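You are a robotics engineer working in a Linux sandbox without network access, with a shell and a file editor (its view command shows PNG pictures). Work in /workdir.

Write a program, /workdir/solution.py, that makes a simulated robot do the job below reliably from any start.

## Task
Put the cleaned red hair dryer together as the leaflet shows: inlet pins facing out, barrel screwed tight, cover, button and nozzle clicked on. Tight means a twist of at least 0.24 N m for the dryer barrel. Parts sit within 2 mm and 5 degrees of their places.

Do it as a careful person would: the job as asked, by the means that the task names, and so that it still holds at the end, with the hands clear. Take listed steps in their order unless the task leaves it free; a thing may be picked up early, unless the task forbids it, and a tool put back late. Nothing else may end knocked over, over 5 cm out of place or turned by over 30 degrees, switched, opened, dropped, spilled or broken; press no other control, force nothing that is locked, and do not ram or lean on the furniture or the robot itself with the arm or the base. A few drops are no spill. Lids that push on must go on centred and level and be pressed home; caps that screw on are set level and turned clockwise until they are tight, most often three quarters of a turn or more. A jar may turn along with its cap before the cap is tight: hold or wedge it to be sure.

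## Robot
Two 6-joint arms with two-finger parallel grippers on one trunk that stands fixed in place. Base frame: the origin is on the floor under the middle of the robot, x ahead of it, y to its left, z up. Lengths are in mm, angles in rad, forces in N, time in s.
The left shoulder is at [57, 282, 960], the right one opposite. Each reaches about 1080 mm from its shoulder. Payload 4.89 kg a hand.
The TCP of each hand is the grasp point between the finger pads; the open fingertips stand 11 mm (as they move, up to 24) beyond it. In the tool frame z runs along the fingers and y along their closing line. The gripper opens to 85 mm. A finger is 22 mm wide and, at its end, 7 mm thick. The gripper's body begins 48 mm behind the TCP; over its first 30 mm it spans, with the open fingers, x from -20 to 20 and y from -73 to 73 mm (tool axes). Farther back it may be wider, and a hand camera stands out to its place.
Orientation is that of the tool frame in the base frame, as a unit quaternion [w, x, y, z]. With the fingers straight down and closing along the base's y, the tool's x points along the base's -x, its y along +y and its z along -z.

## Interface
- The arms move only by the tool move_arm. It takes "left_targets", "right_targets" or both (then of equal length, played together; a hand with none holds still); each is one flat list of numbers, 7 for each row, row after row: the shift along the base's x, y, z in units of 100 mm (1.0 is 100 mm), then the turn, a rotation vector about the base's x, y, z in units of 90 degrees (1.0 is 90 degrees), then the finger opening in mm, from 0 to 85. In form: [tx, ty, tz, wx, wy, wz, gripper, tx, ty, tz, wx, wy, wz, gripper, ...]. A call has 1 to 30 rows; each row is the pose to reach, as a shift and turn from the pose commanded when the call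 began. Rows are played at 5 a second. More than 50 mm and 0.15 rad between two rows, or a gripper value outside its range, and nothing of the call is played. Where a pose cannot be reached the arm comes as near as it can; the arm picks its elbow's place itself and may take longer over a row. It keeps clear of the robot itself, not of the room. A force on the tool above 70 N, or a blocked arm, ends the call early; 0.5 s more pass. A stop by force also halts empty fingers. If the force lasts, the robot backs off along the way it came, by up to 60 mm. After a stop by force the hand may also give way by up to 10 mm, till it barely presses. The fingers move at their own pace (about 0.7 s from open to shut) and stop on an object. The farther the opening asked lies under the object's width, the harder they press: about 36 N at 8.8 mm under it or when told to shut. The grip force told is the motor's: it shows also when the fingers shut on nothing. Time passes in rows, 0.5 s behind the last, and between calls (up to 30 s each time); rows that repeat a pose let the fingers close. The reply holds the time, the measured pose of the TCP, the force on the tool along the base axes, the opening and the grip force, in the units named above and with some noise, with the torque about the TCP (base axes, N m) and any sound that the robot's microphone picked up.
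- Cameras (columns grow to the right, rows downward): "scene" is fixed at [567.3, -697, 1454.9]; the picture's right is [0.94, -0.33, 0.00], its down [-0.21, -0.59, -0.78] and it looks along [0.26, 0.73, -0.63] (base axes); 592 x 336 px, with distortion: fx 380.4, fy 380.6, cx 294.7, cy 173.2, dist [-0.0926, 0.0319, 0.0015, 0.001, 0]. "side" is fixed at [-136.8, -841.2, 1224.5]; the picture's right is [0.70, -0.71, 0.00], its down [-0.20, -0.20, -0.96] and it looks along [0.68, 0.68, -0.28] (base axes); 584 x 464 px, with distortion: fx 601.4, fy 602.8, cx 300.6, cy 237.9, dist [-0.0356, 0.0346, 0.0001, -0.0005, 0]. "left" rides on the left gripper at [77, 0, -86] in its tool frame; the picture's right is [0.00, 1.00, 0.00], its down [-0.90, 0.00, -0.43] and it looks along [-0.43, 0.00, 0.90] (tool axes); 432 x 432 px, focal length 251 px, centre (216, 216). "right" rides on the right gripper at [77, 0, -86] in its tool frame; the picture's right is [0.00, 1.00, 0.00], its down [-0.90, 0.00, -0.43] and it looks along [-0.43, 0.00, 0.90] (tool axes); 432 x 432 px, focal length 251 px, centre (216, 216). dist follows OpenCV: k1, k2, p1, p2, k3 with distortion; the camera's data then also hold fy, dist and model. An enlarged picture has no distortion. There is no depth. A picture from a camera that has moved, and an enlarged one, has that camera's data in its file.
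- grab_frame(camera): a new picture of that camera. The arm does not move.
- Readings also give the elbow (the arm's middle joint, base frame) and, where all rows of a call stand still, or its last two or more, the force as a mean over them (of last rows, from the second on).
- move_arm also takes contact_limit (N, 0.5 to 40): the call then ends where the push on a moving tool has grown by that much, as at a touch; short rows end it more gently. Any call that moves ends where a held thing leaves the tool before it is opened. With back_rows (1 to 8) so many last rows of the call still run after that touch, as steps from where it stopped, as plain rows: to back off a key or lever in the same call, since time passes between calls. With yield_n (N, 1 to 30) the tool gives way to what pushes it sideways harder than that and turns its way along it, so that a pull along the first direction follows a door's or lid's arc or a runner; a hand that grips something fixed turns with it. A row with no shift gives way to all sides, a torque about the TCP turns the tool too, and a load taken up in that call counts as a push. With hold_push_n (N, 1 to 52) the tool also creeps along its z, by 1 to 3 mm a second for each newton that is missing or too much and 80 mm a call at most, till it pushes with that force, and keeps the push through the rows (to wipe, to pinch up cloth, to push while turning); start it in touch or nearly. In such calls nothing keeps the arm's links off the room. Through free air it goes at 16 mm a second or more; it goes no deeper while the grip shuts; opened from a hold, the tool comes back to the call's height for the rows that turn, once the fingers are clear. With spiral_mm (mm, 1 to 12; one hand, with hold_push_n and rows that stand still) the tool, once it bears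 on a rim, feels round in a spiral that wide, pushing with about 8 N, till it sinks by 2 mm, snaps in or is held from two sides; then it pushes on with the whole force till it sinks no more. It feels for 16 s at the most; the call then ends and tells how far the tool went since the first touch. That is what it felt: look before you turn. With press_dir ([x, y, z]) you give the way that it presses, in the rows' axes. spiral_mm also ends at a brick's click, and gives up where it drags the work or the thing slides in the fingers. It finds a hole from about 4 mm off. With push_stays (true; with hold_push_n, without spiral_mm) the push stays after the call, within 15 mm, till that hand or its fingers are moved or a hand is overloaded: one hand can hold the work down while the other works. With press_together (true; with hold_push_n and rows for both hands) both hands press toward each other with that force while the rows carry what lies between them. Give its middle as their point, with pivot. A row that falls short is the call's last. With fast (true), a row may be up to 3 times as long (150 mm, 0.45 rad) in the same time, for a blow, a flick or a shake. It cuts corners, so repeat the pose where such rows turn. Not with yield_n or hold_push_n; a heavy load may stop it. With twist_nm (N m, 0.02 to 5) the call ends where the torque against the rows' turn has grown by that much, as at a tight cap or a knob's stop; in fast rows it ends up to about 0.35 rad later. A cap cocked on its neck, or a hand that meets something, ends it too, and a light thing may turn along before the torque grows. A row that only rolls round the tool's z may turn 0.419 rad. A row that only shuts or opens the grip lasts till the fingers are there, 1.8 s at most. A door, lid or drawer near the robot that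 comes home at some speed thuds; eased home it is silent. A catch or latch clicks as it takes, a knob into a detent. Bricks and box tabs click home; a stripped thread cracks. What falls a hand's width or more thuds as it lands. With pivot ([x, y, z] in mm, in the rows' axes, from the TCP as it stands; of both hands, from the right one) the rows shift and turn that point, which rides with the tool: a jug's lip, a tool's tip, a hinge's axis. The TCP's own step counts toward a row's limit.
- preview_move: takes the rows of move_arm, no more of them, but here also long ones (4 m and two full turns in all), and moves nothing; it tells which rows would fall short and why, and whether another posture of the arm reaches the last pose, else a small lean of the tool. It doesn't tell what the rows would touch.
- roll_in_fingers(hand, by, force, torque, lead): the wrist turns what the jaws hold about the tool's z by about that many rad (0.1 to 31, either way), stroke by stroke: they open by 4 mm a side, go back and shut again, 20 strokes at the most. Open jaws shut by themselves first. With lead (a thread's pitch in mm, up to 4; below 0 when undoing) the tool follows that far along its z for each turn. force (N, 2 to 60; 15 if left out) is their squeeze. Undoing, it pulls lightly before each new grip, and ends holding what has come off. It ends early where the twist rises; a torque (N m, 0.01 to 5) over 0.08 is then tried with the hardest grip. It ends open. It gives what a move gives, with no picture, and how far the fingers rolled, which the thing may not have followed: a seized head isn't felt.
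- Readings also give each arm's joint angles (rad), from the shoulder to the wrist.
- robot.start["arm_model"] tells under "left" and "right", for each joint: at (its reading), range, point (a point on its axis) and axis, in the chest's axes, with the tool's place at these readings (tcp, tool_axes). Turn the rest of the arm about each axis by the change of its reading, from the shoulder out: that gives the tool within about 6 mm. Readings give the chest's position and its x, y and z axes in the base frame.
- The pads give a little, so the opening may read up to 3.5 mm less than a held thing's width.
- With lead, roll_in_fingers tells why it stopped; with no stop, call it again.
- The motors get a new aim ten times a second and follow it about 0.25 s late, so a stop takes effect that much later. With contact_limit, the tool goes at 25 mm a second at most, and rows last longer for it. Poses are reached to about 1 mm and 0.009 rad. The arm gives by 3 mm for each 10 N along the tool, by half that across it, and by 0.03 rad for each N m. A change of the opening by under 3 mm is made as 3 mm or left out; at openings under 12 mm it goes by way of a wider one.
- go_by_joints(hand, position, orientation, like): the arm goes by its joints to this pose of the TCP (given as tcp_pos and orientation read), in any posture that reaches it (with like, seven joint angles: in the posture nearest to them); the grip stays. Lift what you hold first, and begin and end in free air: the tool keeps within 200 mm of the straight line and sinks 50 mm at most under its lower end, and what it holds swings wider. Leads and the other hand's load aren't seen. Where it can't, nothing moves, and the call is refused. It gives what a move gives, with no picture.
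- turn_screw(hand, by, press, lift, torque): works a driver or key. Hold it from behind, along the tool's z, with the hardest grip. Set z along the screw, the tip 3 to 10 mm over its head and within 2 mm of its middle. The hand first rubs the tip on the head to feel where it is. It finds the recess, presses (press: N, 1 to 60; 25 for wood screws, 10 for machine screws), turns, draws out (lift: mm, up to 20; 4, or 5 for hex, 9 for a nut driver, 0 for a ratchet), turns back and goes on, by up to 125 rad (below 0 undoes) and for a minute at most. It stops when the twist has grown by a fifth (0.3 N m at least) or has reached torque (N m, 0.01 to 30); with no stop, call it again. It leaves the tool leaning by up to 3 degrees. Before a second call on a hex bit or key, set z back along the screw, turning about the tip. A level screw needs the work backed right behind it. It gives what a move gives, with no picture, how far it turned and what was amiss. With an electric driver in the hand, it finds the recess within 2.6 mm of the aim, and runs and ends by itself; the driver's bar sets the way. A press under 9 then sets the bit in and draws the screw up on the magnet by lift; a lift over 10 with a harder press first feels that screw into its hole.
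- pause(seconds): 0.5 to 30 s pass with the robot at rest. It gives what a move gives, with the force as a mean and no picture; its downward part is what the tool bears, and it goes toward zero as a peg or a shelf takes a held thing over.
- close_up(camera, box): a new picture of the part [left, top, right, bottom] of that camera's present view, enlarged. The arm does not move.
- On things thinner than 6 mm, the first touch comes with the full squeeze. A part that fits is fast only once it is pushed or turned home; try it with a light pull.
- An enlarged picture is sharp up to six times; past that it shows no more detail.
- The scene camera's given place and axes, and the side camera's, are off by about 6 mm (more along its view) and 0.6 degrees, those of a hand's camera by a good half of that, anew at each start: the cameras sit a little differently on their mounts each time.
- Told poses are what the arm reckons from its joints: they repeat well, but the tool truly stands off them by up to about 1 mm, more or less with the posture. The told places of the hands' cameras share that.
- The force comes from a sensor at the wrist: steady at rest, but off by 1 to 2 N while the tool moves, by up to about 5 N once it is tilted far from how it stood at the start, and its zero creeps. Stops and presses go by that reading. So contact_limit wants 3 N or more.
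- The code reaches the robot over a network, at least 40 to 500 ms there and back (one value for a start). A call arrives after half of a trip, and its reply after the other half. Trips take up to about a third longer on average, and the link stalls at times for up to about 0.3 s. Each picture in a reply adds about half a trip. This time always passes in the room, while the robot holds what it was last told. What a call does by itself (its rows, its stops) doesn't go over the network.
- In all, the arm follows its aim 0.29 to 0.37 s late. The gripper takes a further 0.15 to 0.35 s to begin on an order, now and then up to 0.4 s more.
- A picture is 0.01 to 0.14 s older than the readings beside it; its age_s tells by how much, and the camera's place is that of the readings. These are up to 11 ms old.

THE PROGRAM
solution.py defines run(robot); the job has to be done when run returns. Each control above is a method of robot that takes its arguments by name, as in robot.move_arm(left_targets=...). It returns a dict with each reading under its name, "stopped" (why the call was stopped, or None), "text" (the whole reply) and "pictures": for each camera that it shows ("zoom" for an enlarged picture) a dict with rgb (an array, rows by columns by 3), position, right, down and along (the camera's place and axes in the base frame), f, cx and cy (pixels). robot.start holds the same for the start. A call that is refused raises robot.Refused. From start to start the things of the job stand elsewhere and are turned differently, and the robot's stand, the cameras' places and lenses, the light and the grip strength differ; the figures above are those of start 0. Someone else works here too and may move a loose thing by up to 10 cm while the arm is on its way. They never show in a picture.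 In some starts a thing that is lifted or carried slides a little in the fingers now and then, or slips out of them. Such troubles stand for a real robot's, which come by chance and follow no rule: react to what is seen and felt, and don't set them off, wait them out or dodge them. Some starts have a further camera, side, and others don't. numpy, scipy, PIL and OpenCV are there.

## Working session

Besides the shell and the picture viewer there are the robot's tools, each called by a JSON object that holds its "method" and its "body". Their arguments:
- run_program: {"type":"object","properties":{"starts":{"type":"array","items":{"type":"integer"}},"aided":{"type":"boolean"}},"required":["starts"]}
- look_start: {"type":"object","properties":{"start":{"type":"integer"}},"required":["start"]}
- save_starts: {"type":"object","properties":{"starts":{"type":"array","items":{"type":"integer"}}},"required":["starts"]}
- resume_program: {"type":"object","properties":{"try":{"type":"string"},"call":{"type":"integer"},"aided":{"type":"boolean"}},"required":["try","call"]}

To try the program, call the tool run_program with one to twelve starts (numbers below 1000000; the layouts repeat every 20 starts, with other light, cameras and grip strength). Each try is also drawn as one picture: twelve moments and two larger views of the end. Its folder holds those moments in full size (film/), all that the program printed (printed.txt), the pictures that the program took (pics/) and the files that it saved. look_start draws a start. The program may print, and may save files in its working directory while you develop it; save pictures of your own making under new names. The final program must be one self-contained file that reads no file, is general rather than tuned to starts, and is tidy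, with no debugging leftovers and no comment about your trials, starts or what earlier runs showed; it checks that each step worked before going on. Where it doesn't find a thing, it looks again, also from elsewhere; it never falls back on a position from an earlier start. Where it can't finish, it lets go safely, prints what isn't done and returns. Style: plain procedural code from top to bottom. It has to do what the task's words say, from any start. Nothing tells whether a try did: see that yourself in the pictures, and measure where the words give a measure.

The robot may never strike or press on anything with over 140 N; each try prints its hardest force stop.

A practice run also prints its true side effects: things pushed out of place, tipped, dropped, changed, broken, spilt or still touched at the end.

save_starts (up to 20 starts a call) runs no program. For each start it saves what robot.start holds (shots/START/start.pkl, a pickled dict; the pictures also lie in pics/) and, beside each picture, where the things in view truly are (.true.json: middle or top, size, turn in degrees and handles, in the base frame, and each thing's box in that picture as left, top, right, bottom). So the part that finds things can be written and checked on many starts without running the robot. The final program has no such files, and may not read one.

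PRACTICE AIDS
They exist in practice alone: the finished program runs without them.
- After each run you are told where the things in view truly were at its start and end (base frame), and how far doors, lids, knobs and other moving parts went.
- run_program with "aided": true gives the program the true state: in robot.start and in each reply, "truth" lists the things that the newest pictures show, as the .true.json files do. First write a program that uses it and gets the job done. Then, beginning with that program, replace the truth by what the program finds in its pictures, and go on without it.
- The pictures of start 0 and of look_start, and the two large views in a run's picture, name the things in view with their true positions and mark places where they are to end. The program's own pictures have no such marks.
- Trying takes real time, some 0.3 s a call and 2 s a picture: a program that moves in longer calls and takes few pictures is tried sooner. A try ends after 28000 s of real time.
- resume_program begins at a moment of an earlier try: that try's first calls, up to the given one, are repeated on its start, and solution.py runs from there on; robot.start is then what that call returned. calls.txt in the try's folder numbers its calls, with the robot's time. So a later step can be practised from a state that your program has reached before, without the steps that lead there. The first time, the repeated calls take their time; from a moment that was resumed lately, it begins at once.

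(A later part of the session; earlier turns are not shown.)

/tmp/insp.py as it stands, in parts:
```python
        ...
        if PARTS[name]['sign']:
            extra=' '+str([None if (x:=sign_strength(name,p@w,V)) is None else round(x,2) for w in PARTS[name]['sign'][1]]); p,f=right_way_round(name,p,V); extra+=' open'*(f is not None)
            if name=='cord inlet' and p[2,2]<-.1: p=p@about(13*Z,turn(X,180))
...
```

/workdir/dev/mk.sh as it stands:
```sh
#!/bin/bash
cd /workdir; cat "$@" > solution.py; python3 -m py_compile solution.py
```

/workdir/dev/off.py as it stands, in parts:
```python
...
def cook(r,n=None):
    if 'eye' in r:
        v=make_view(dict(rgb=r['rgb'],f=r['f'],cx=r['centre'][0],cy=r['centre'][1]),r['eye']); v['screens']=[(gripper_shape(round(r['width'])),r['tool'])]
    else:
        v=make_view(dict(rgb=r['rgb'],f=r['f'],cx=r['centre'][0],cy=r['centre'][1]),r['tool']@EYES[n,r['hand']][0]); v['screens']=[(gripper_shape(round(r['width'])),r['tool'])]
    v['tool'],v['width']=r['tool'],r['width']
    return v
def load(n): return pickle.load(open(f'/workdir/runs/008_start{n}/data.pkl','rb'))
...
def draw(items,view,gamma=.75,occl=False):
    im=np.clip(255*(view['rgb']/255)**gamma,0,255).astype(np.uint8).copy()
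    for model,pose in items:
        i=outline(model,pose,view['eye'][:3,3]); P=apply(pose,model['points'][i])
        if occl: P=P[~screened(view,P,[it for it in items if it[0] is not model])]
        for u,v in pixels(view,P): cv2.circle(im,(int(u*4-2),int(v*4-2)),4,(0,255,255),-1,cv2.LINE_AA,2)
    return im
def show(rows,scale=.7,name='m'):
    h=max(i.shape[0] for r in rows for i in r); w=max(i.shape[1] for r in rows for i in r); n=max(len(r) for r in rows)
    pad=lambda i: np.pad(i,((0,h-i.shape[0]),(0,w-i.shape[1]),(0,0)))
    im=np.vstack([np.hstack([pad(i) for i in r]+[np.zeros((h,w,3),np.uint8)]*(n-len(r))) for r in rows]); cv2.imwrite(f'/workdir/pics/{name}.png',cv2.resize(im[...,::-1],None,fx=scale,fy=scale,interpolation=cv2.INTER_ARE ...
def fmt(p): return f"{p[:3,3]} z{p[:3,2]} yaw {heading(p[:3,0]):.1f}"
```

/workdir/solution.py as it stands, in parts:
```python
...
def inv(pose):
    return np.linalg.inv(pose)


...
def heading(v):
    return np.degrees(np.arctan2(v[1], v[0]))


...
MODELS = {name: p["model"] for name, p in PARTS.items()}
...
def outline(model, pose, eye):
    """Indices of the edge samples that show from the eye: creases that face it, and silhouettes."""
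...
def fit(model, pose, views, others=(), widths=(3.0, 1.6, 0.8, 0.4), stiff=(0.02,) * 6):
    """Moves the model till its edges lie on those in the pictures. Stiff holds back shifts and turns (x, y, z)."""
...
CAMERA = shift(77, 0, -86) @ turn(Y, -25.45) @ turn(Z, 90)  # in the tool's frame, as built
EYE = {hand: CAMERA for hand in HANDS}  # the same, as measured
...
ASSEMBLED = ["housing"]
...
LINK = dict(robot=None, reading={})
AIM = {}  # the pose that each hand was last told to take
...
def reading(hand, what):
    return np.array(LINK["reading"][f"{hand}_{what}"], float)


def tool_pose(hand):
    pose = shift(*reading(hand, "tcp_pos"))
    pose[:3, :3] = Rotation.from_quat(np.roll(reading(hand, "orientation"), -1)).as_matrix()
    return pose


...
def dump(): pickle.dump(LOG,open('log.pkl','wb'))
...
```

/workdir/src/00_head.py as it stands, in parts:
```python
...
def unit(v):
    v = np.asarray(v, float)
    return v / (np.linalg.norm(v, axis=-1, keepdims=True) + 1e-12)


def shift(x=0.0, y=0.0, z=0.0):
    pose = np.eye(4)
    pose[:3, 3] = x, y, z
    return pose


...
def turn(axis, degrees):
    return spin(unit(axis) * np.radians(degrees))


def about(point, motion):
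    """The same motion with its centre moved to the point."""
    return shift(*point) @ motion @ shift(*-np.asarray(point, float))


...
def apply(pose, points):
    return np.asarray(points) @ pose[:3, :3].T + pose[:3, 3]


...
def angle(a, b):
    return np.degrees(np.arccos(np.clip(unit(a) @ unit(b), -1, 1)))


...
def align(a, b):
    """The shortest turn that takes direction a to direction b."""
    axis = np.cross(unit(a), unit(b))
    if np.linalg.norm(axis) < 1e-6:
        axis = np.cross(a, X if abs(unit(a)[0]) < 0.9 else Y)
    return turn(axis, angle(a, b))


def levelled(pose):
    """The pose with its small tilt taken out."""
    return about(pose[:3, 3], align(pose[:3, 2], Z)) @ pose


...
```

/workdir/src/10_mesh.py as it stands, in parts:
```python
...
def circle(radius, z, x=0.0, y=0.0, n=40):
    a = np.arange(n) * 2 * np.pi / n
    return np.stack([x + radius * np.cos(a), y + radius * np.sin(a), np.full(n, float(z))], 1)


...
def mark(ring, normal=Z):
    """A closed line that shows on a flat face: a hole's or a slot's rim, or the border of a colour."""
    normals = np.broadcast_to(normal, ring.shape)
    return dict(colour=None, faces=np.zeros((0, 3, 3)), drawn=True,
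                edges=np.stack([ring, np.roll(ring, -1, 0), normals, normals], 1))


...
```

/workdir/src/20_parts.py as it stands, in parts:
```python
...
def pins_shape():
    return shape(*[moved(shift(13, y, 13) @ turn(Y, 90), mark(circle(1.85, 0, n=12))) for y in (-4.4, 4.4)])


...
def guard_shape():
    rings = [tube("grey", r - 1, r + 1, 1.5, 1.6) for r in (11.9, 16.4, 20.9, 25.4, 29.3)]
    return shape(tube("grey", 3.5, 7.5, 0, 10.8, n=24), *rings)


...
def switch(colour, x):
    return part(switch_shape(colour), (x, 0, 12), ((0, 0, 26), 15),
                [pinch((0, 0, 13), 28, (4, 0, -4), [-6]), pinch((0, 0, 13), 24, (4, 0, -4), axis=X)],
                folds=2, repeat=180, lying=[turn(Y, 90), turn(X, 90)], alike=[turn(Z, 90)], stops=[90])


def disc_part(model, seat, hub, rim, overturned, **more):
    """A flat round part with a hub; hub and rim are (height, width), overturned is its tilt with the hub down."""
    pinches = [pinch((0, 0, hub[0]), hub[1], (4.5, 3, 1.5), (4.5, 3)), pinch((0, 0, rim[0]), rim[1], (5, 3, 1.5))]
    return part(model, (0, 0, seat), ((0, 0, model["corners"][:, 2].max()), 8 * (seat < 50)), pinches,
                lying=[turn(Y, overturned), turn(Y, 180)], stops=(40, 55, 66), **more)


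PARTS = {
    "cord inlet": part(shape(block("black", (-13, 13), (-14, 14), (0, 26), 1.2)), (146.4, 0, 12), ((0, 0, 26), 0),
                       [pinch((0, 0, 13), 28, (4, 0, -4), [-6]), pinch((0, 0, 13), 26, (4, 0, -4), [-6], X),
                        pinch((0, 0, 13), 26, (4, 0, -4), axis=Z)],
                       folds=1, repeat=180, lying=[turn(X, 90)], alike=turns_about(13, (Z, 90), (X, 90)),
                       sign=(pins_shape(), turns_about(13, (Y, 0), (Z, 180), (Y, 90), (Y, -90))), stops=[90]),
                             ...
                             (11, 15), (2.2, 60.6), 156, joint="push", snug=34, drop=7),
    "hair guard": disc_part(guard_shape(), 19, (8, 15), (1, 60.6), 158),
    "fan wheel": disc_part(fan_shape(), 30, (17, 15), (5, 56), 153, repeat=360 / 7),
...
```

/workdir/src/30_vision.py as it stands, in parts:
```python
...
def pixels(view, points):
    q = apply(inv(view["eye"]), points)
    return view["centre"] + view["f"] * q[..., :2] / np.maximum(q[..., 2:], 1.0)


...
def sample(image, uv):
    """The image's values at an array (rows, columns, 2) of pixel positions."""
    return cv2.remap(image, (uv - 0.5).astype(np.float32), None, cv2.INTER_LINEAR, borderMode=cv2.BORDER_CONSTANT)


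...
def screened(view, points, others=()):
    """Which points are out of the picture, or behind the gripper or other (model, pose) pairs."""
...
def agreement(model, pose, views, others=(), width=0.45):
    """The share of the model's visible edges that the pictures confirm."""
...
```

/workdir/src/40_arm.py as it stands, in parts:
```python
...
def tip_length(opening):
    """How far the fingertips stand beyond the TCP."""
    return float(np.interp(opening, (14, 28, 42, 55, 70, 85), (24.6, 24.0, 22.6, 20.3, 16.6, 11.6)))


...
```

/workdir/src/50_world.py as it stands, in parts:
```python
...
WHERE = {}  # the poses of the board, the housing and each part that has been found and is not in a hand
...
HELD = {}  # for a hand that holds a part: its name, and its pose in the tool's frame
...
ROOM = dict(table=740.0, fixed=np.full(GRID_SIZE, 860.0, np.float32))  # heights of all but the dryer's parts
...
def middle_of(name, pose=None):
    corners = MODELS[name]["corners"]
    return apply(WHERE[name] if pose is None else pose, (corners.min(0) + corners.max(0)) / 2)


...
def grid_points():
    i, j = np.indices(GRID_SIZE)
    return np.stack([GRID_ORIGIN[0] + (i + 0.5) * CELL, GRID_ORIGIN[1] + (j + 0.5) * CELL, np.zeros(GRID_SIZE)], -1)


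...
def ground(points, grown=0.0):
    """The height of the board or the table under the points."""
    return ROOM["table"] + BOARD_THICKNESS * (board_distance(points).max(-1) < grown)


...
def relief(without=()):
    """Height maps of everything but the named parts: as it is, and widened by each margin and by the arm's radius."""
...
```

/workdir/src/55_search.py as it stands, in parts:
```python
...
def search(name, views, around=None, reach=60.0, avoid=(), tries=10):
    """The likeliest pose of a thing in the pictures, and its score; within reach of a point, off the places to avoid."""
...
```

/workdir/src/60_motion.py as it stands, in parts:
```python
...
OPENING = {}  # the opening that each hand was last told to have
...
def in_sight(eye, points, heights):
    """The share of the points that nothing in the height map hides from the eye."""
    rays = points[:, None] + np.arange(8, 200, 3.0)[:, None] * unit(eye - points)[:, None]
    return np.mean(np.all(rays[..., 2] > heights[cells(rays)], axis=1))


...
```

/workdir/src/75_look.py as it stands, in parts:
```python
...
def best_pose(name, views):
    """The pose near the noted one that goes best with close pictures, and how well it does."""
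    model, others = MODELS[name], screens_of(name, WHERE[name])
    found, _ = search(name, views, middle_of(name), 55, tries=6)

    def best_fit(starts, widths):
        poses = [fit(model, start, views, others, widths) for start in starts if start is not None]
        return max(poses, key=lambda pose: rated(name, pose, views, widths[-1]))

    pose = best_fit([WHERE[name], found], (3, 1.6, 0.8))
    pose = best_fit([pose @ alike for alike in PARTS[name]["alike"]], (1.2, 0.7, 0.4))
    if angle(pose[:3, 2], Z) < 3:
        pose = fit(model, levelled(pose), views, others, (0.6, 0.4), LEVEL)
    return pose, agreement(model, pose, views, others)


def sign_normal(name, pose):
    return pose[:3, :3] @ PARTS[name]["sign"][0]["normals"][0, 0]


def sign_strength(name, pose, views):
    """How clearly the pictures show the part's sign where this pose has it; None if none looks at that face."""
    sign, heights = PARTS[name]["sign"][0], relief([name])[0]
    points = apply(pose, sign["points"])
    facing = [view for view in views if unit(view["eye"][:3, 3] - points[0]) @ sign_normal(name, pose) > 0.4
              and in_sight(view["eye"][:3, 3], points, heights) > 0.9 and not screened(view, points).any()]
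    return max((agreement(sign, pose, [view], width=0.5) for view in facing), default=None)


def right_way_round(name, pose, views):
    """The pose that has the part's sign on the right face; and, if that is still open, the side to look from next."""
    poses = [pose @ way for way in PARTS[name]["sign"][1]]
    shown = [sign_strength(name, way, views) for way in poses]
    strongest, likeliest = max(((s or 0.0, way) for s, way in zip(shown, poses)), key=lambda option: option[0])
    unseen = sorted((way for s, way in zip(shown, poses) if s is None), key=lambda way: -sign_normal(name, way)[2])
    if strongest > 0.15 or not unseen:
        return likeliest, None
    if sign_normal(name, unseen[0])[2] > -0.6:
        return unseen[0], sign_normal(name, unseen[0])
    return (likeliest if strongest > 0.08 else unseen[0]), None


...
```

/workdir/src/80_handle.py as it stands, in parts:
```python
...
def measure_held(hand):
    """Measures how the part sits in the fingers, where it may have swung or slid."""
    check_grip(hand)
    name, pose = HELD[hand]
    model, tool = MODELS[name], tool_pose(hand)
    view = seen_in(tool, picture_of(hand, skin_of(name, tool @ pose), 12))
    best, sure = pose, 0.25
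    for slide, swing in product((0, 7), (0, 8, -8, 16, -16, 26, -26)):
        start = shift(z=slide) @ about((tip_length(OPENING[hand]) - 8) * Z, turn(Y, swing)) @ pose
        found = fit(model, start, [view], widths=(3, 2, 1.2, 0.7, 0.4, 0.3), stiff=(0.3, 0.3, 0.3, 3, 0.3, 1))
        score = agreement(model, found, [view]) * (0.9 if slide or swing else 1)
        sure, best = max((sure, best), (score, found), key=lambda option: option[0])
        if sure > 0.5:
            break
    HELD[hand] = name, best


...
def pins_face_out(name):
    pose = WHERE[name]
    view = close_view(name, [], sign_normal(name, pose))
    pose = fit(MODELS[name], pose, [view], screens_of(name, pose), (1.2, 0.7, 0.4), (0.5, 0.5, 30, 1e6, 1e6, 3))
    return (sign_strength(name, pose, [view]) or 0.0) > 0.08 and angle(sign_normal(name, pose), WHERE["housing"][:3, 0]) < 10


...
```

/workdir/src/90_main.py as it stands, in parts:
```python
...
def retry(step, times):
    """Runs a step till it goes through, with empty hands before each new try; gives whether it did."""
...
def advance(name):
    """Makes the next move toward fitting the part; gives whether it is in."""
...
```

```bash
cd /workdir && cat > /tmp/insp2.py <<'EOF'
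exec(open('/workdir/dev/off.py').read())
rows=[]
for n,name in ((6,'fan switch'),(11,'dryer barrel'),(3,'hair guard'),(11,'hair guard')):
    T,D=load(n); WHERE.clear(); c=T['dryer housing']['centre']; WHERE['board']=WHERE['housing']=shift(c[0],c[1]+63.7,751.6)@turn(Z,-90); ROOM['table']=739.6; ROOM['fixed'][:]=ground(grid_points())
    V=[cook(v,n) for v in D[name]]; t=T[name]; print(t)
    WHERE[name]=shift(*np.add(t['centre'],(3,-2,1)))@turn(Z,t['yaw']+5)@shift(z=-t['size'][2]/2)
    f,sc=search(name,V[:2],middle_of(name),55,tries=6); print(fmt(f),sc)
    p,sure=best_pose(name,V[:2]); print(fmt(p),sure)
    rows.append([draw([(MODELS[name],f)],v) for v in V[:2]]+[draw([(MODELS[name],p)],v) for v in V])
show(rows,.7)
EOF
python3 /tmp/insp2.py
```

```text
{'name': 'fan switch', 'centre': [987.0, -308.0, 752.0], 'size': [24.0, 28.0, 37.0], 'yaw': 128.0, 'tilt': 90, 'foot_top_z': [740.0, 764.0]}
[ 982.41 -302.66  739.24] z[ 0.05 -0.04  1.  ] yaw 129.0 0.46306581130291463
[ 982.62 -302.23  739.19] z[ 0.05 -0.08  1.  ] yaw 128.9 0.46538330774228326
{'name': 'dryer barrel', 'centre': [687.0, 224.0, 777.0], 'size': [74.0, 74.0, 102.0], 'yaw': 21.0, 'tilt': 90, 'foot_top_z': [740.0, 814.0]}
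[649.52 221.16 772.26] z[0.99 0.12 0.06] yaw -5.8 0.17545726850397614
[649.56 222.13 769.36] z[0.99 0.12 0.06] yaw 92.6 0.20539806243810416
{'name': 'hair guard', 'centre': [786.0, 370.0, 757.0], 'size': [61.0, 61.0, 11.0], 'yaw': 105.0, 'tilt': 0, 'foot_top_z': [752.0, 763.0]}
[785.69 371.4  749.  ] z[-0.01  0.18  0.98] yaw -10.5 0.5255935896887635
[787.55 368.62 751.55] z[ 0.06 -0.03  1.  ] yaw 109.5 0.5264664636372052
{'name': 'hair guard', 'centre': [811.0, 413.0, 757.0], 'size': [61.0, 61.0, 11.0], 'yaw': 157.0, 'tilt': 0, 'foot_top_z': [752.0, 763.0]}
[813.85 410.42 750.9 ] z[ 0.04 -0.01  1.  ] yaw 8.5 0.4607752814192445
[812.99 411.84 752.28] z[ 0. -0.  1.] yaw -0.2 0.45325134580213383
```

View /workdir/pics/m.png

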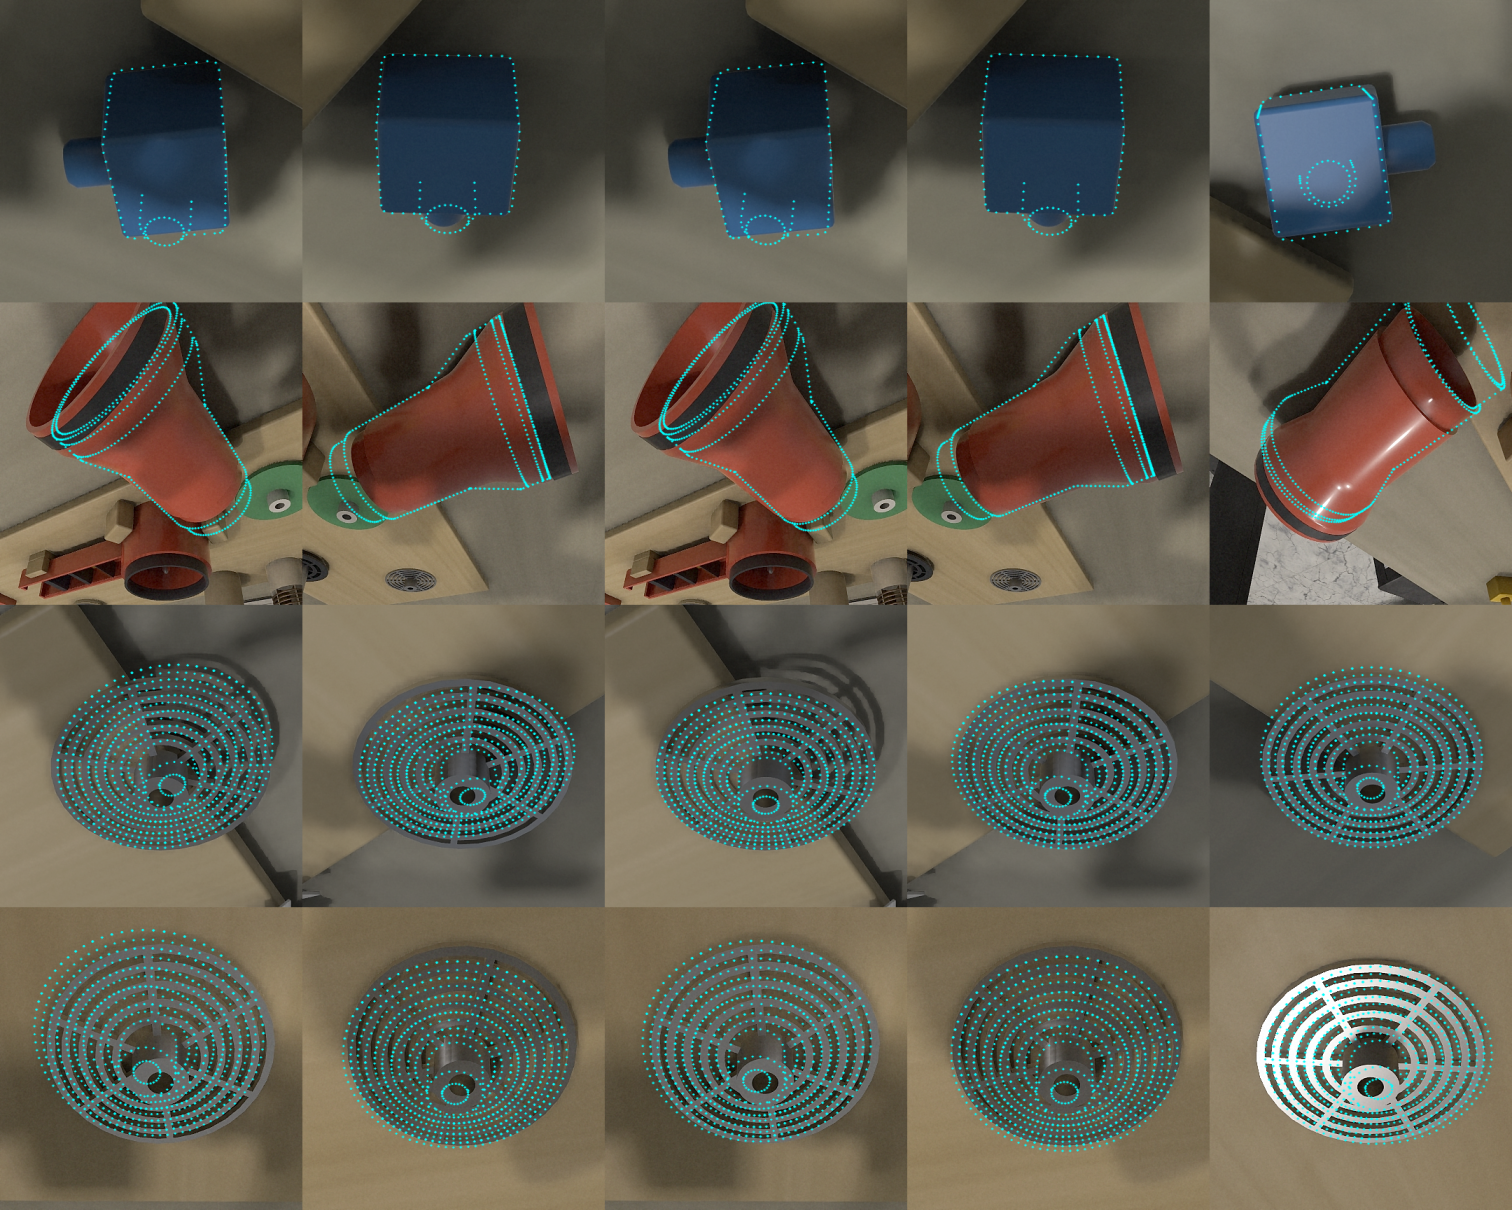

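```bash
cd /workdir && python3 - <<'EOF'
s=open('src/20_parts.py').read()
s=s.replace('''folds=2, repeat=180, lying=[turn(Y, 90), turn(X, 90)], alike=[turn(Z, 90)], stops=[90])''','''folds=2, repeat=180, lying=[turn(Y, 90), turn(X, 90)], stops=[90],
                alike=[about(13 * Z, align(Z, up) @ turn(Z, yaw)) for up in (X, -X, Y, -Y, Z, -Z) for yaw in (0, 90)])''')
s=s.replace('''disc_part(guard_shape(), 19, (8, 15), (1, 60.6), 158),''','''disc_part(guard_shape(), 19, (8, 15), (1, 60.6), 158,
                            alike=[shift(*step) for step in np.vstack([circle(2.2, 0, n=8), 2 * Z, -2 * Z])]),''')
s=s.replace("for y in (-4.4, 4.4)])","for y in (-4.4, 4.4)])").replace("mark(circle(1.85, 0, n=12))","mark(circle(1.85, 0, n=8))")
open('src/20_parts.py','w').write(s)
s=open('src/75_look.py').read()
a=s.index("    pose = best_fit([WHERE[name], found]"); b=s.index("    return pose, agreement(model, pose, views, others)")
s=s[:a]+'''    pose = best_fit([WHERE[name], found], (3, 1.6, 0.8))
    for _ in range(3):
        before, pose = pose, best_fit([pose @ alike for alike in PARTS[name]["alike"]], (1.0, 0.6, 0.4))
        if np.abs(apply(pose, model["corners"]) - apply(before, model["corners"])).max() < 1:
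            break
    if angle(pose[:3, 2], Z) < 10:
        level = fit(model, about(middle_of(name, pose), align(pose[:3, 2], Z)) @ pose, views, others, (1, 0.6, 0.4), LEVEL)
        if agreement(model, level, views, others) > 0.95 * agreement(model, pose, views, others):
            pose = levelled(level)
'''+s[b:]
a=s.index("def sign_strength("); b=s.index("def right_way_round")
s=s[:a]+'''def sign_strength(name, pose, views):
    """The contrast across the rim of the part's sign where this pose has it; None if no picture looks at that face."""
    sign, normal, heights = PARTS[name]["sign"][0], sign_normal(name, pose), relief([name])[0]
    points, across = apply(pose, sign["points"]), np.cross(sign["tangents"] @ pose[:3, :3].T, normal)
    contrasts = []
    for view in views:
        ray = view["eye"][:3, 3] - points[0]
        if unit(ray) @ normal > 0.4 and in_sight(view["eye"][:3, 3], points, heights) > 0.9 and not screened(view, points).any():
            grey = np.log(cv2.GaussianBlur(view["rgb"].mean(2), (0, 0), 0.25 * view["f"] / np.linalg.norm(ray)) + 8)
            one_side, other_side = sample(grey, pixels(view, np.array([points - 0.9 * across, points + 0.9 * across])))
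            contrasts.append(float(np.mean(np.abs(one_side - other_side))))
    return max(contrasts, default=None)


'''+s[b:]
open('src/75_look.py','w').write(s)
s=open('src/80_handle.py').read()
a=s.index("    for slide, swing in product("); b=s.index("    HELD[hand] = name, best")
s=s[:a]+'''    for k, (slide, swing) in enumerate([(0, 0), *product((0, 3, 8), (0, 8, -8, 16, -16, 26, -26))]):
        start = shift(z=slide) @ about((tip_length(OPENING[hand]) - 8) * Z, turn(Y, swing)) @ pose
        found = fit(model, start, [view], widths=(3, 2) * (k > 0) + (1.1, 0.6, 0.4, 0.3), stiff=(0.3, 0.3, 0.3, 3, 0.3, 1))
        score = agreement(model, found, [view]) * (0.93 if k else 1)
        sure, best = max((sure, best), (score, found), key=lambda option: option[0])
        if sure > 0.62:
            break
'''+s[b:]
open('src/80_handle.py','w').write(s)
EOF
sed -i 's/round(x,2)/round(float(x),3)/' /tmp/insp.py
(OMP_NUM_THREADS=1 python3 /tmp/insp.py 3 5 6 7 11 > /tmp/a.txt 2>&1 & OMP_NUM_THREADS=1 python3 /tmp/insp.py 12 14 15 18 19 > /tmp/b.txt 2>&1; wait); cat /tmp/a.txt /tmp/b.txt | sed -E 's/ \| (cover|filter|nozzle|motor|coil|sleeve|grille|wheel) 0\.[5-9][0-9] / /g'
```

```text
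3: | barrel 0.56 | filter 0.81 | switch 0.76 | switch 0.74 | motor 0.70 | sleeve 0.81 | guard 0.74 | inlet 0.80 [0.631, None, None, 0.038] | button 0.63 [None, 0.028] 26s
5: | barrel 0.64 | filter 0.85 | switch 0.76 | switch 0.77 | motor 0.72 | sleeve 0.77 | guard 0.80 | inlet 0.73 [0.04, 0.021, None, 0.013] | button 0.64 [None, 0.044] 24s
6: | barrel 0.58 | filter 0.81 | switch 0.74 | switch 0.80 | motor 0.70 | sleeve 0.75 | guard 0.77 | inlet 0.80 [0.719, 0.028, None, 0.052] | button 0.63 [None, 0.055] 28s
7: | barrel 0.64 | filter 0.73 | switch 0.74 | switch 0.75 | motor 0.64 | sleeve 0.70 | guard 0.71 | inlet 0.72 [0.721, 0.028, None, 0.055] | button 0.56 [None, 0.045] open 29s
11: | barrel 0.19 **e12.7 a-1 t90 y-0 | filter 0.68 | switch 0.78 | switch 0.78 | motor 0.68 | sleeve 0.72 | guard 0.65 | inlet 0.78 [0.58, 0.016, 0.022, None] | button 0.65 [None, 0.018] 33s
12: | barrel 0.60 | filter 0.79 | switch 0.61 | switch 0.62 | motor 0.63 | sleeve 0.63 | guard 0.72 | inlet 0.68 [0.856, None, None, 0.048] | button 0.53 [None, 0.075] 27s
14: | barrel 0.64 | filter 0.80 | switch 0.76 | switch 0.79 | motor 0.68 | sleeve 0.70 | guard 0.74 | inlet 0.72 [0.994, 0.013, None, 0.035] | button 0.60 [None, 0.07] 24s
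15: | barrel 0.59 | filter 0.78 | switch 0.72 | switch 0.71 | motor 0.72 | sleeve 0.77 | guard 0.76 | inlet 0.72 [0.922, None, None, 0.041] | button 0.64 [None, 0.015] 24s
18: | barrel 0.70 | filter 0.80 | switch 0.65 | switch 0.59 | motor 0.71 | sleeve 0.72 | guard 0.72 | inlet 0.64 [0.759, 0.045, None, 0.043] | button 0.56 [None, 0.049] 30s
19: | barrel 0.65 | filter 0.76 | switch 0.72 | switch 0.69 | motor 0.68 | sleeve 0.63 | guard 0.69 | inlet 0.76 [0.802, 0.024, None, 0.027] | button 0.60 [None, 0.045] 24s
```

```bash
cd /workdir && python3 - <<'EOF'
s=open('src/75_look.py').read()
s=s.replace('''            one_side, other_side = sample(grey, pixels(view, np.array([points - 0.9 * across, points + 0.9 * across])))
            contrasts.append(float(np.mean(np.abs(one_side - other_side))))''','''            profile = sample(grey, pixels(view, np.array([points + d * across for d in (-1.8, -0.6, 0.6, 1.8)])))
            contrasts.append(float(np.mean(np.abs(np.dot((0.5, -1.5, 1.5, -0.5), profile)))))  # a step, not a slope''')
s=s.replace("if strongest > 0.15 or not unseen","if strongest > 0.25 or not unseen").replace("strongest > 0.08 else","strongest > 0.1 else")
open('src/75_look.py','w').write(s)
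s=open('src/80_handle.py').read()
s=s.replace("or 0.0) > 0.08 and","or 0.0) > 0.25 and")
open('src/80_handle.py','w').write(s)
EOF
cat > dev/log.py <<'EOF'

# ---- dev logging
import pickle, sys, time, traceback
np.set_printoptions(precision=2,suppress=True,linewidth=170)
CALLS=[0]; VIEWS=[]; DEPTH=[0]
def fmt(p): return f"{p[:3,3].round(1)} z{p[:3,2]} y{heading(p[:3,0]):.1f}"
def say(*a): print(f"{CALLS[0]:3d} {float(LINK['reading'].get('t',0)):5.0f}"+' '*DEPTH[0],*a)
_act=act
def act(control,**a):
    r=_act(control,**a); CALLS[0]+=1
    if r.get('stopped') and 'force on the tool changed' not in r['stopped'] or r.get('heard'): say('  !',control,(r.get('stopped') or '')[:110],'heard',r.get('heard'))
    if control=='roll_in_fingers': say('  roll',r.get('fingers rolled'),r.get('strokes'))
    if 'spiral_mm' in a: say('  spiral',' | '.join(r['text'].split('chest axes')[1].split('\n')[1:])[:200])
    return r
_photograph=photograph
def photograph(hand,box):
    v=_photograph(hand,box); v['tool'],v['width'],v['hand'],v['call']=tool_pose(hand),float(reading(hand,'width')),hand,CALLS[0]
    VIEWS.append(v); del VIEWS[:-6]
    RECORD.append(dict({k:v[k] for k in ('eye','f','centre','tool','width','hand','call')},WHERE=dict(WHERE),HELD=dict(HELD),ASSEMBLED=list(ASSEMBLED),table=ROOM['table']))
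    return v
RECORD=[]
def snap(tag,items,view):
    im=np.clip(255*(view['rgb']/255)**0.75,0,255).astype(np.uint8).copy()
    for model,pose in items:
        i=outline(model,pose,view['eye'][:3,3]); P=apply(pose,model['points'][i]); P=P[~screened(view,P)]
        for u,v in pixels(view,P): cv2.circle(im,(int(u*4-2),int(v*4-2)),4,(0,255,255),-1,cv2.LINE_AA,2)
    cv2.imwrite(f'o{view["call"]:03d}_{tag.replace(" ","_")}.jpg',im[...,::-1])
STATE=('WHERE','HELD','AIM','OPENING','EYE','ROOM','ASSEMBLED','MEASURED','REFUTED')
def checkpoint():
    import gzip; pickle.dump({k:globals()[k] for k in STATE},gzip.open(f'ck{CALLS[0]}.pkl.gz','wb',1))
def restore(robot,path,call):
    import gzip; LINK.update(robot=robot,reading=dict(robot.start)); CALLS[0]=call
    for k,v in pickle.load(gzip.open(path,'rb')).items():
        globals()[k].clear(); (globals()[k].extend if isinstance(v,list) else globals()[k].update)(v)
def hook(fn,before=None,after=None):
    inner=globals()[fn]
    def outer(*a,**k):
        if before: before(*a,**k)
        DEPTH[0]+=1
        try: r=inner(*a,**k)
        finally: DEPTH[0]-=1
        if after: after(r,*a,**k)
        return r
    globals()[fn]=outer
LAST={}
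def _adv(name): say('==',name); checkpoint()
hook('advance',_adv)
hook('find_housing',after=lambda r: say('housing',fmt(WHERE['housing'])))
hook('calibrate',after=lambda r,h: say('calibrated',h,(inv(CAMERA)@EYE[h])[:3,3]))
hook('search',after=lambda r,name,views,around=None,*a,**k: around is None and say('search',name,None if r[0] is None else fmt(r[0]),round(r[1],2)))
def _best(r,name,views):
    say('pose',name,fmt(r[0]),round(r[1],2))
    for v in views[-2:]: snap('look '+name,[(MODELS[name],r[0])],v)
hook('best_pose',after=_best)
hook('sign_strength',after=lambda r,name,pose,views: r is not None and say('sign',sign_normal(name,pose),round(r,3)))
def _take(plan,views):
    g=plan['grasp']; t=WHERE[plan['name']]@plan['approach']
    say('take',plan['name'],plan['hand'],'w',g['width'],'open',plan['opening'],'tool',fmt(t),'rest',None if plan['rest'] is None else round(angle(plan['rest'][:3,2],Z)),'cost',round(plan['cost'],1))
hook('take',_take)
hook('agreement',after=lambda r,model,pose,views,*a,**k: LAST.update(agree=r,model=model,pose=pose) or (sys._getframe(2).f_code.co_name in ('take','measure_base','find_housing') and (say(sys._getframe(2).f_code.co_name,'sees',fmt(pose),round(r,2)),snap('pre',[(model,pose)],views[0]))))
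def _held(r,hand):
    n,p=HELD[hand]; v=VIEWS[-1]; d=p[:3,3]-LAST['held'][:3,3]
    say('held',fmt(p),'moved',d.round(1),round(angle(p[:3,2],LAST['held'][:3,2]),1),'sure',round(_agree(MODELS[n],v['tool']@p,[v]),2),'w',reading(hand,'width')); snap('held '+n,[(MODELS[n],v['tool']@p)],v)
_agree=agreement
hook('measure_held',lambda hand: LAST.update(held=HELD[hand][1]),_held)
def _feel(r,hand,goal,step=3.,limit=4.):
    at=(inv(WHERE['housing'])@tool_pose(hand)@HELD[hand][1])[:3,3] if hand in HELD else ''
    say('feel',limit,'short',round(r,1),at,'F',reading(hand,'ft_force'))
hook('feel_way',after=_feel)
hook('touch_top',after=lambda r,hand,name,force=0: say('touch',force,'excess',round(r,2)))
hook('stand_down',lambda hand,rest: say('stand down'))
hook('survey',lambda attempt: say('survey',attempt))
hook('empty_hand',lambda hand: (hand in HELD or AIM[hand][2,3]<940) and say('empty',hand,hand in HELD,reading(hand,'width')))
_run=run
def run(robot):
    try:
        if 'RESUME' in globals():
            restore(robot,*RESUME)
            for name in PARTS:
                if name not in ASSEMBLED and not retry(lambda _: advance(name),10): break
                if name==globals().get('UNTIL'): break
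            retry(park_hands,2)
        else: _run(robot)
    except Exception: traceback.print_exc(file=sys.stdout)
    finally: say('END',time.process_time()); pickle.dump(RECORD,open('record.pkl','wb'))
EOF
(OMP_NUM_THREADS=1 python3 /tmp/insp.py 5 6 7 12 > /tmp/a.txt 2>&1 & OMP_NUM_THREADS=1 python3 /tmp/insp.py 14 15 18 19 > /tmp/b.txt 2>&1; wait); cat /tmp/a.txt /tmp/b.txt | sed -E 's/.*inlet/inlet/'
dev/mk.sh src/*.py dev/log.py; python3 -m pyflakes solution.py 2>&1 | head
```

```text
inlet 0.73 [0.016, 0.018, None, 0.014] | button 0.64 [None, 0.015] 31s
inlet 0.80 [0.411, 0.02, None, 0.028] | button 0.63 [None, 0.009] 21s
inlet 0.72 [0.386, 0.05, None, 0.038] | button 0.56 [None, 0.035] open 27s
inlet 0.68 [0.517, None, None, 0.079] | button 0.53 [None, 0.017] 26s
inlet 0.72 [0.837, 0.023, None, 0.02] | button 0.60 [None, 0.022] 31s
inlet 0.72 [0.554, None, None, 0.026] | button 0.64 [None, 0.011] 22s
inlet 0.64 [0.464, 0.064, None, 0.045] | button 0.56 [None, 0.014] 29s
inlet 0.76 [0.489, 0.04, None, 0.039] | button 0.60 [None, 0.019] 21s
python3.13: No module named pyflakes
```

{"method": "run_program", "body": {"starts": [120,124,127]}}

```text
start 120: the program ran to its end; ended at 1159 s after 485 calls; force stops 0; side effects: none; picture: runs/019_start120/film.png
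truly, at the start (base frame, mm): lint filter middle [691.0, 144.0, 747.0], turned 92.0 degrees; hair guard middle [809.0, 409.0, 757.0], turned 178.0 degrees; fan wheel middle [981.0, 462.0, 757.0], turned -42.0 degrees; dryer motor middle [905.0, 330.0, 770.0], turned -90.0 degrees; heater coil middle [883.0, 234.0, 785.0], turned -38.0 degrees; heat sleeve middle [918.0, 162.0, 787.0], turned -173.0 degrees; front grille middle [905.0, -12.0, 762.0], turned -90.0 degrees; heat switch middle [709.0, -111.0, 758.0], turned 39.0 degrees; fan switch middle [854.0, -57.0, 770.0], turned 0.0 degrees; cord inlet middle [850.0, -152.0, 765.0], turned 100.0 degrees; dryer barrel middle [913.0, 80.0, 803.0], turned -90.0 degrees; dryer nozzle middle [913.0, -103.0, 785.0], turned -90.0 degrees; handle cover middle [862.0, -263.0, 755.0], turned 26.0 degrees; cool button middle [697.0, -253.0, 746.0], turned 98.0 degrees; yellow t-shirt middle [853.0, -435.0, 775.0], its own corners (two of the hem, then the upper outer ends) [[773.0, -429.0, 742.0], [852.0, -410.0, 741.0], [870.0, -534.0, 741.0], [793.0, -362.0, 743.0]], the middle of its top edge [946.0, -487.0, 742.0], 18% lying open; dryer housing middle [790.0, 111.0, 781.0], turned -90.0 degrees
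truly, at the end (base frame, mm): lint filter middle [790.0, 174.0, 763.0], turned 91.0 degrees; hair guard middle [789.0, 174.0, 776.0], turned 153.0 degrees; fan wheel middle [790.0, 175.0, 792.0], turned -48.0 degrees; dryer motor middle [790.0, 174.0, 822.0], turned -90.0 degrees; heater coil middle [789.0, 174.0, 845.0], turned -30.0 degrees; heat sleeve middle [790.0, 174.0, 847.0], turned -140.0 degrees; front grille middle [790.0, 174.0, 906.0], turned -90.0 degrees; heat switch middle [791.0, 94.0, 782.0], turned -90.0 degrees; fan switch middle [791.0, 63.0, 782.0], turned 90.0 degrees; cord inlet middle [791.0, 28.0, 777.0], turned -90.0 degrees; dryer barrel middle [790.0, 174.0, 851.0], turned 95.0 degrees; dryer nozzle middle [790.0, 174.0, 923.0], turned -89.0 degrees; handle cover middle [790.0, 72.0, 792.0], turned -90.0 degrees; cool button middle [790.0, 117.0, 800.0], turned 101.0 degrees
-0.2 0.76
410   984   feel 4.0 short 0.1  F [ 0.8  0.1 -0.5]
412   988  stand down
413   988   held [ 1.9 -0.  35.4] z[-0.17 -0.   -0.98] y-129.8 moved [-0.4 -0.  -0.1] 0.3 sure 0.56 w 13.7
416   997   held [ 1.8  0.  35.6] z[-0.17 -0.01 -0.99] y-129.8 moved [-0.2  0.1  0.2] 0.2 sure 0.49 w 13.7
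417  1001   feel 4.0 short 3.1 [  88.34 -109.47  -12.16] F [0.8 0.5 0.5]
419  1005 == front grille
424  1019  pose front grille [678.4  84.8 739.2] z[ 0. -0.  1.] y-20.2 0.68
424  1019  take front grille left w 14 open 28 tool [678.4  84.8 773.3] z[-0.  0. -1.] y159.8 rest None cost 0.0
427  1027   take sees [678.7  84.7 739.2] z[-0. -0.  1.] y-19.6 0.71
429  1031   feel 4.0 short -0.2  F [0.6 1.4 0.8]
433  1039  held [-0.4 -0.  33.7] z[-0. -0. -1.] y-179.9 moved [-0.4 -0.  -0.2] 0.4 sure 0.66 w 14.1
434  1039  measure_base sees [788.7 174.4 800. ] z[-0. -0.  1.] y0.8 0.62
436  1044  feel 4.0 short 2.9 [  0.7    1.6  143.93] F [1.9 1.2 1.4]
441  1053   feel 4.0 short 4.7  F [1.1 0.8 1.5]
442  1054  touch 0 excess -0.28
442  1054 == dryer nozzle
447  1067  pose dryer nozzle [ 913.2 -102.8  751.7] z[0. 0. 1.] y89.9 0.69
447  1067  take dryer nozzle right w 66 open 80 tool [ 912.6 -102.8  813.2] z[ 0.17 -0.   -0.98] y179.9 rest 0 cost 0.8
449  1076   take sees [ 913.3 -102.9  751.7] z[ 0. -0.  1.] y89.9 0.75
451  1080   feel 4.0 short -0.2  F [ 0.5  0.2 -0.6]
453  1085  stand down
454  1085   held [ 9.6  0.1 60.9] z[-0.18 -0.   -0.98] y89.8 moved [-0.   0.1  0. ] 0.4 sure 0.66 w 65.5
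456  1090   held [ 9.6  0.1 60.6] z[-0.17  0.   -0.99] y90.0 moved [-0.  -0.  -0.3] 0.4 sure 0.61 w 65.5
457  1094   feel 4.0 short 3.1 [  87.79 -109.82  -12.13] F [1.  0.  0.1]
459  1098 == dryer nozzle
464  1112  pose dryer nozzle [678.2  85.3 739.7] z[ 0. -0.  1.] y120.2 0.64
464  1112  take dryer nozzle left w 56.4 open 70.4 tool [678.2  85.3 771.7] z[-0.  0. -1.] y120.2 rest None cost 0.5
467  1121   take sees [678.4  85.2 739.6] z[-0. -0.  1.] y120.3 0.69
469  1126   feel 4.0 short 0.0  F [0.6 0.7 0.7]
473  1134  held [-0.1  0.1 31.9] z[ 0. -0. -1.] y0.3 moved [-0.4  0.1 -0.3] 0.1 sure 0.65 w 55.9
474  1134  measure_base sees [789.1 175.  800.1] z[0. 0. 1.] y1.5 0.7
476  1139  feel 4.0 short 11.3 [  0.31   1.64 146.31] F [ 0.2  0.6 -0.4]
477  1142     ! move_arm  heard snap
477  1142  feel 40 short 13.1 [  0.51   1.73 138.11] F [-2.6 -0.2 22.1]
482  1152   feel 4.0 short 4.8  F [0.2 1.1 1.1]
483  1153  touch 0 excess -0.18
The hair dryer is put together.
485  1159 END 161.674496559

start 124: the program ran to its end; ended at 914 s after 385 calls; force stops 0; side effects: none; picture: runs/019_start124/film.png
truly, at the start (base frame, mm): lint filter middle [692.0, 190.0, 747.0], turned -1.0 degrees; hair guard middle [785.0, 382.0, 757.0], turned 28.0 degrees; fan wheel middle [966.0, 381.0, 761.0], turned 69.0 degrees; dryer motor middle [820.0, 214.0, 770.0], turned -2.0 degrees; heater coil middle [924.0, 234.0, 785.0], turned -74.0 degrees; heat sleeve middle [939.0, 153.0, 787.0], turned -163.0 degrees; front grille middle [937.0, -64.0, 762.0], turned -52.0 degrees; heat switch middle [784.0, -101.0, 770.0], turned -179.0 degrees; fan switch middle [854.0, -322.0, 758.0], turned -3.0 degrees; cord inlet middle [933.0, -248.0, 765.0], turned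 -14.0 degrees; dryer barrel middle [913.0, 30.0, 803.0], turned -90.0 degrees; dryer nozzle middle [819.0, -164.0, 785.0], turned -170.0 degrees; handle cover middle [662.0, -92.0, 749.0], turned 81.0 degrees; cool button middle [774.0, -314.0, 747.0], turned -146.0 degrees; dryer housing middle [790.0, 61.0, 781.0], turned -90.0 degrees; dryer board middle [845.0, 75.0, 759.0], turned -90.0 degrees
truly, at the end (base frame, mm): lint filter middle [692.0, 190.0, 747.0], turned -1.0 degrees; hair guard middle [785.0, 382.0, 757.0], turned 28.0 degrees; fan wheel middle [966.0, 381.0, 761.0], turned 69.0 degrees; dryer motor middle [820.0, 214.0, 770.0], turned -2.0 degrees; heater coil middle [924.0, 234.0, 785.0], turned -74.0 degrees; heat sleeve middle [939.0, 153.0, 787.0], turned -163.0 degrees; front grille middle [937.0, -64.0, 762.0], turned -52.0 degrees; heat switch middle [639.0, 126.0, 758.0], turned -120.0 degrees; fan switch middle [791.0, 13.0, 782.0], turned 90.0 degrees; cord inlet middle [790.0, -21.0, 777.0], turned -90.0 degrees; dryer barrel middle [913.0, 30.0, 803.0], turned -90.0 degrees; dryer nozzle middle [675.0, 57.0, 773.0], turned -160.0 degrees; handle cover middle [662.0, -92.0, 749.0], turned 81.0 degrees; cool button middle [774.0, -314.0, 747.0], turned -146.0 degrees
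0.65
325   767   feel 4.0 short -0.5  F [ 0.9 -0.1  0.1]
the right arm was stopped: stopped in row 6 (right hand): the force on the tool changed by as much as was asked; the commanded pose now lies on the row's line, as far along as the tool got
329   777 empty right True 27.9
330   779  stand down
331   779   held [ 0.3 -0.2 41.7] z[ 0.01  0.01 -1.  ] y179.4 moved [ 0.4 -0.2 -0.9] 0.3 sure 0.62 w 27.9
334   787   held [ 0.1 -0.3 42.1] z[ 0.    0.01 -1.  ] y180.0 moved [-0.2 -0.1  0.5] 0.2 sure 0.56 w 27.9
335   790   feel 4.0 short 4.3 [   0.22 -150.34  -11.06] F [ 1.  -0.6  1.2]
337   793 == heat switch
342   807  pose heat switch [638.5 125.7 739.1] z[ 0. -0.  1.] y60.5 0.71
342   807  take heat switch right w 28 open 42 tool [638.5 125.7 782.1] z[-0.  0. -1.] y-119.5 rest None cost 0.4
346   821   take sees [639.5 125.4 740.1] z[ 0. -0.  1.] y60.5 0.67
348   824   feel 4.0 short -0.2  F [ 0.6 -0.4  0. ]
the right arm was stopped: stopped in row 6 (right hand): the force on the tool changed by as much as was asked; the commanded pose now lies on the row's line, as far along as the tool got
352   835 empty right True 27.9
353   836  stand down
354   836   held [ 0.5 -0.1 42.4] z[ 0.  0. -1.] y-179.7 moved [ 0.1 -0.1 -0.7] 0.1 sure 0.63 w 27.9
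357   844   held [ 0.1 -0.2 43.1] z[-0.    0.01 -1.  ] y-179.5 moved [-0.4 -0.1  0.7] 0.3 sure 0.55 w 27.9
358   848   feel 4.0 short 4.4 [   0.97 -150.26  -10.97] F [ 0.5 -0.7  0.4]
360   851 == heat switch
365   865  pose heat switch [638.5 125.1 739.3] z[ 0. -0.  1.] y60.2 0.69
365   865  take heat switch right w 28 open 42 tool [638.5 125.1 782.3] z[-0.  0. -1.] y-119.8 rest None cost 0.4
369   879   take sees [639.3 124.8 740.6] z[ 0. -0.  1.] y61.1 0.65
371   882   feel 4.0 short 0.1  F [ 0.7 -0.2  0.4]
the right arm was stopped: stopped in row 6 (right hand): the force on the tool changed by as much as was asked; the commanded pose now lies on the row's line, as far along as the tool got
375   892 empty right True 27.9
376   894  stand down
377   894   held [ 0.4 -0.2 42.9] z[ 0.  0. -1.] y179.7 moved [ 0.1 -0.2 -0.3] 0.2 sure 0.62 w 27.9
380   902   held [ 0.  -0.3 43.6] z[-0.    0.01 -1.  ] y-179.8 moved [-0.3 -0.1  0.7] 0.3 sure 0.56 w 27.9
381   905   feel 4.0 short 4.4 [   0.32 -150.43  -11.01] F [ 0.3 -0.5  0.5]
Not done: heat switch, handle cover, cool button, lint filter, hair guard, fan wheel, dryer motor, heater coil, heat sleeve, dryer barrel, front grille, dryer nozzle
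385   914 END 139.177327765

start 127: the program ran to its end; ended at 724 s after 312 calls; force stops 0; side effects: none; picture: runs/019_start127/film.png
truly, at the start (base frame, mm): lint filter middle [696.0, 181.0, 747.0], turned -76.0 degrees; hair guard middle [801.0, 315.0, 757.0], turned 28.0 degrees; fan wheel middle [897.0, 424.0, 750.0], turned 100.0 degrees; dryer motor middle [929.0, 251.0, 770.0], turned 17.0 degrees; heater coil middle [945.0, 140.0, 785.0], turned -173.0 degrees; heat sleeve middle [913.0, 72.0, 787.0], turned -90.0 degrees; front grille middle [899.0, -103.0, 762.0], turned -36.0 degrees; heat switch middle [705.0, -199.0, 758.0], turned 64.0 degrees; fan switch middle [908.0, -348.0, 758.0], turned -52.0 degrees; cord inlet middle [667.0, -260.0, 753.0], turned 174.0 degrees; dryer barrel middle [907.0, -4.0, 784.0], turned 177.0 degrees; dryer nozzle middle [980.0, -318.0, 779.0], turned 81.0 degrees; handle cover middle [825.0, -220.0, 761.0], turned -90.0 degrees; cool button middle [797.0, -370.0, 747.0], turned -15.0 degrees
truly, at the end (base frame, mm): lint filter middle [696.0, 181.0, 747.0], turned -76.0 degrees; hair guard middle [801.0, 315.0, 757.0], turned 28.0 degrees; fan wheel middle [897.0, 424.0, 750.0], turned 100.0 degrees; dryer motor middle [929.0, 251.0, 770.0], turned 17.0 degrees; heater coil middle [945.0, 140.0, 785.0], turned -173.0 degrees; heat sleeve middle [913.0, 72.0, 787.0], turned -90.0 degrees; front grille middle [899.0, -103.0, 762.0], turned -36.0 degrees; heat switch middle [679.0, -15.0, 758.0], turned 20.0 degrees; fan switch middle [790.0, -36.0, 782.0], turned 90.0 degrees; cord inlet middle [790.0, -72.0, 777.0], turned -90.0 degrees; dryer barrel middle [907.0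, -2.0, 784.0], turned 155.0 degrees; dryer nozzle middle [980.0, -318.0, 779.0], turned 81.0 degrees; handle cover middle [825.0, -220.0, 761.0], turned -90.0 degrees; cool button middle [797.0, -370.0, 747.0], turned -15.0 degrees
  739.7] z[ 0. -0.  1.] y19.9 0.73
256   583   feel 4.0 short -0.3  F [ 0.   0.5 -0.2]
the right arm was stopped: stopped in row 4 (right hand): the force on the tool changed by as much as was asked; the commanded pose now lies on the row's line, as far along as the tool got
260   595 empty right True 28.0
261   597  stand down
262   597   held [ 0.7 -0.1 41.9] z[ 0.  0. -1.] y-179.9 moved [ 0.8 -0.1 -1. ] 0.3 sure 0.63 w 28.0
265   606   held [ 0.4  0.  42.4] z[-0. -0. -1.] y179.8 moved [-0.2  0.1  0.5] 0.2 sure 0.63 w 28.0
266   609   feel 4.0 short 4.1 [  89.19 -110.28  -11.7 ] F [0.7 0.  1.1]
268   614 == heat switch
272   621  pose heat switch [680.1 -14.7 739.3] z[0. 0. 1.] y19.3 0.76
272   621  take heat switch right w 28 open 42 tool [680.1 -14.7 782.3] z[-0. -0. -1.] y-160.7 rest None cost 0.3
275   631   take sees [680.  -14.7 739.3] z[0. 0. 1.] y19.4 0.73
277   636   feel 4.0 short 0.3  F [0.5 0.1 0. ]
the right arm was stopped: stopped in row 4 (right hand): the force on the tool changed by as much as was asked; the commanded pose now lies on the row's line, as far along as the tool got
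281   648 empty right True 28.0
282   649  stand down
283   649   held [ 0.3 -0.2 41.9] z[ 0.01  0.   -1.  ] y-179.8 moved [ 0.8 -0.2 -1.6] 0.5 sure 0.63 w 28.0
286   659   held [-0.  -0.1 42.6] z[ 0.  0. -1.] y179.8 moved [-0.3  0.1  0.7] 0.4 sure 0.62 w 28.0
287   662   feel 4.0 short 4.1 [  89.17 -110.57  -11.74] F [0.4 0.5 1. ]
289   666 == heat switch
293   674  pose heat switch [679.7 -14.6 739.6] z[0. 0. 1.] y19.5 0.75
293   674  take heat switch right w 28 open 42 tool [679.7 -14.6 782.6] z[-0. -0. -1.] y-160.5 rest None cost 0.3
296   684   take sees [679.7 -14.7 739.6] z[0. 0. 1.] y19.7 0.74
298   688   feel 4.0 short -0.6  F [ 0.7  0.3 -0.1]
the right arm was stopped: stopped in row 4 (right hand): the force on the tool changed by as much as was asked; the commanded pose now lies on the row's line, as far along as the tool got
302   700 empty right True 28.0
303   701  stand down
304   701   held [ 0.4 -0.1 41.5] z[ 0.01  0.   -1.  ] y-179.9 moved [ 0.6 -0.1 -1. ] 0.3 sure 0.63 w 28.0
307   711   held [ 0.2  0.  41.9] z[ 0.01 -0.   -1.  ] y179.6 moved [-0.2  0.1  0.3] 0.2 sure 0.63 w 28.0
308   714   feel 4.0 short 4.4 [  89.2  -111.28  -11.45] F [0.6 0.3 1. ]
Not done: heat switch, handle cover, cool button, lint filter, hair guard, fan wheel, dryer motor, heater coil, heat sleeve, dryer barrel, front grille, dryer nozzle
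312   724 END 112.586972114
```

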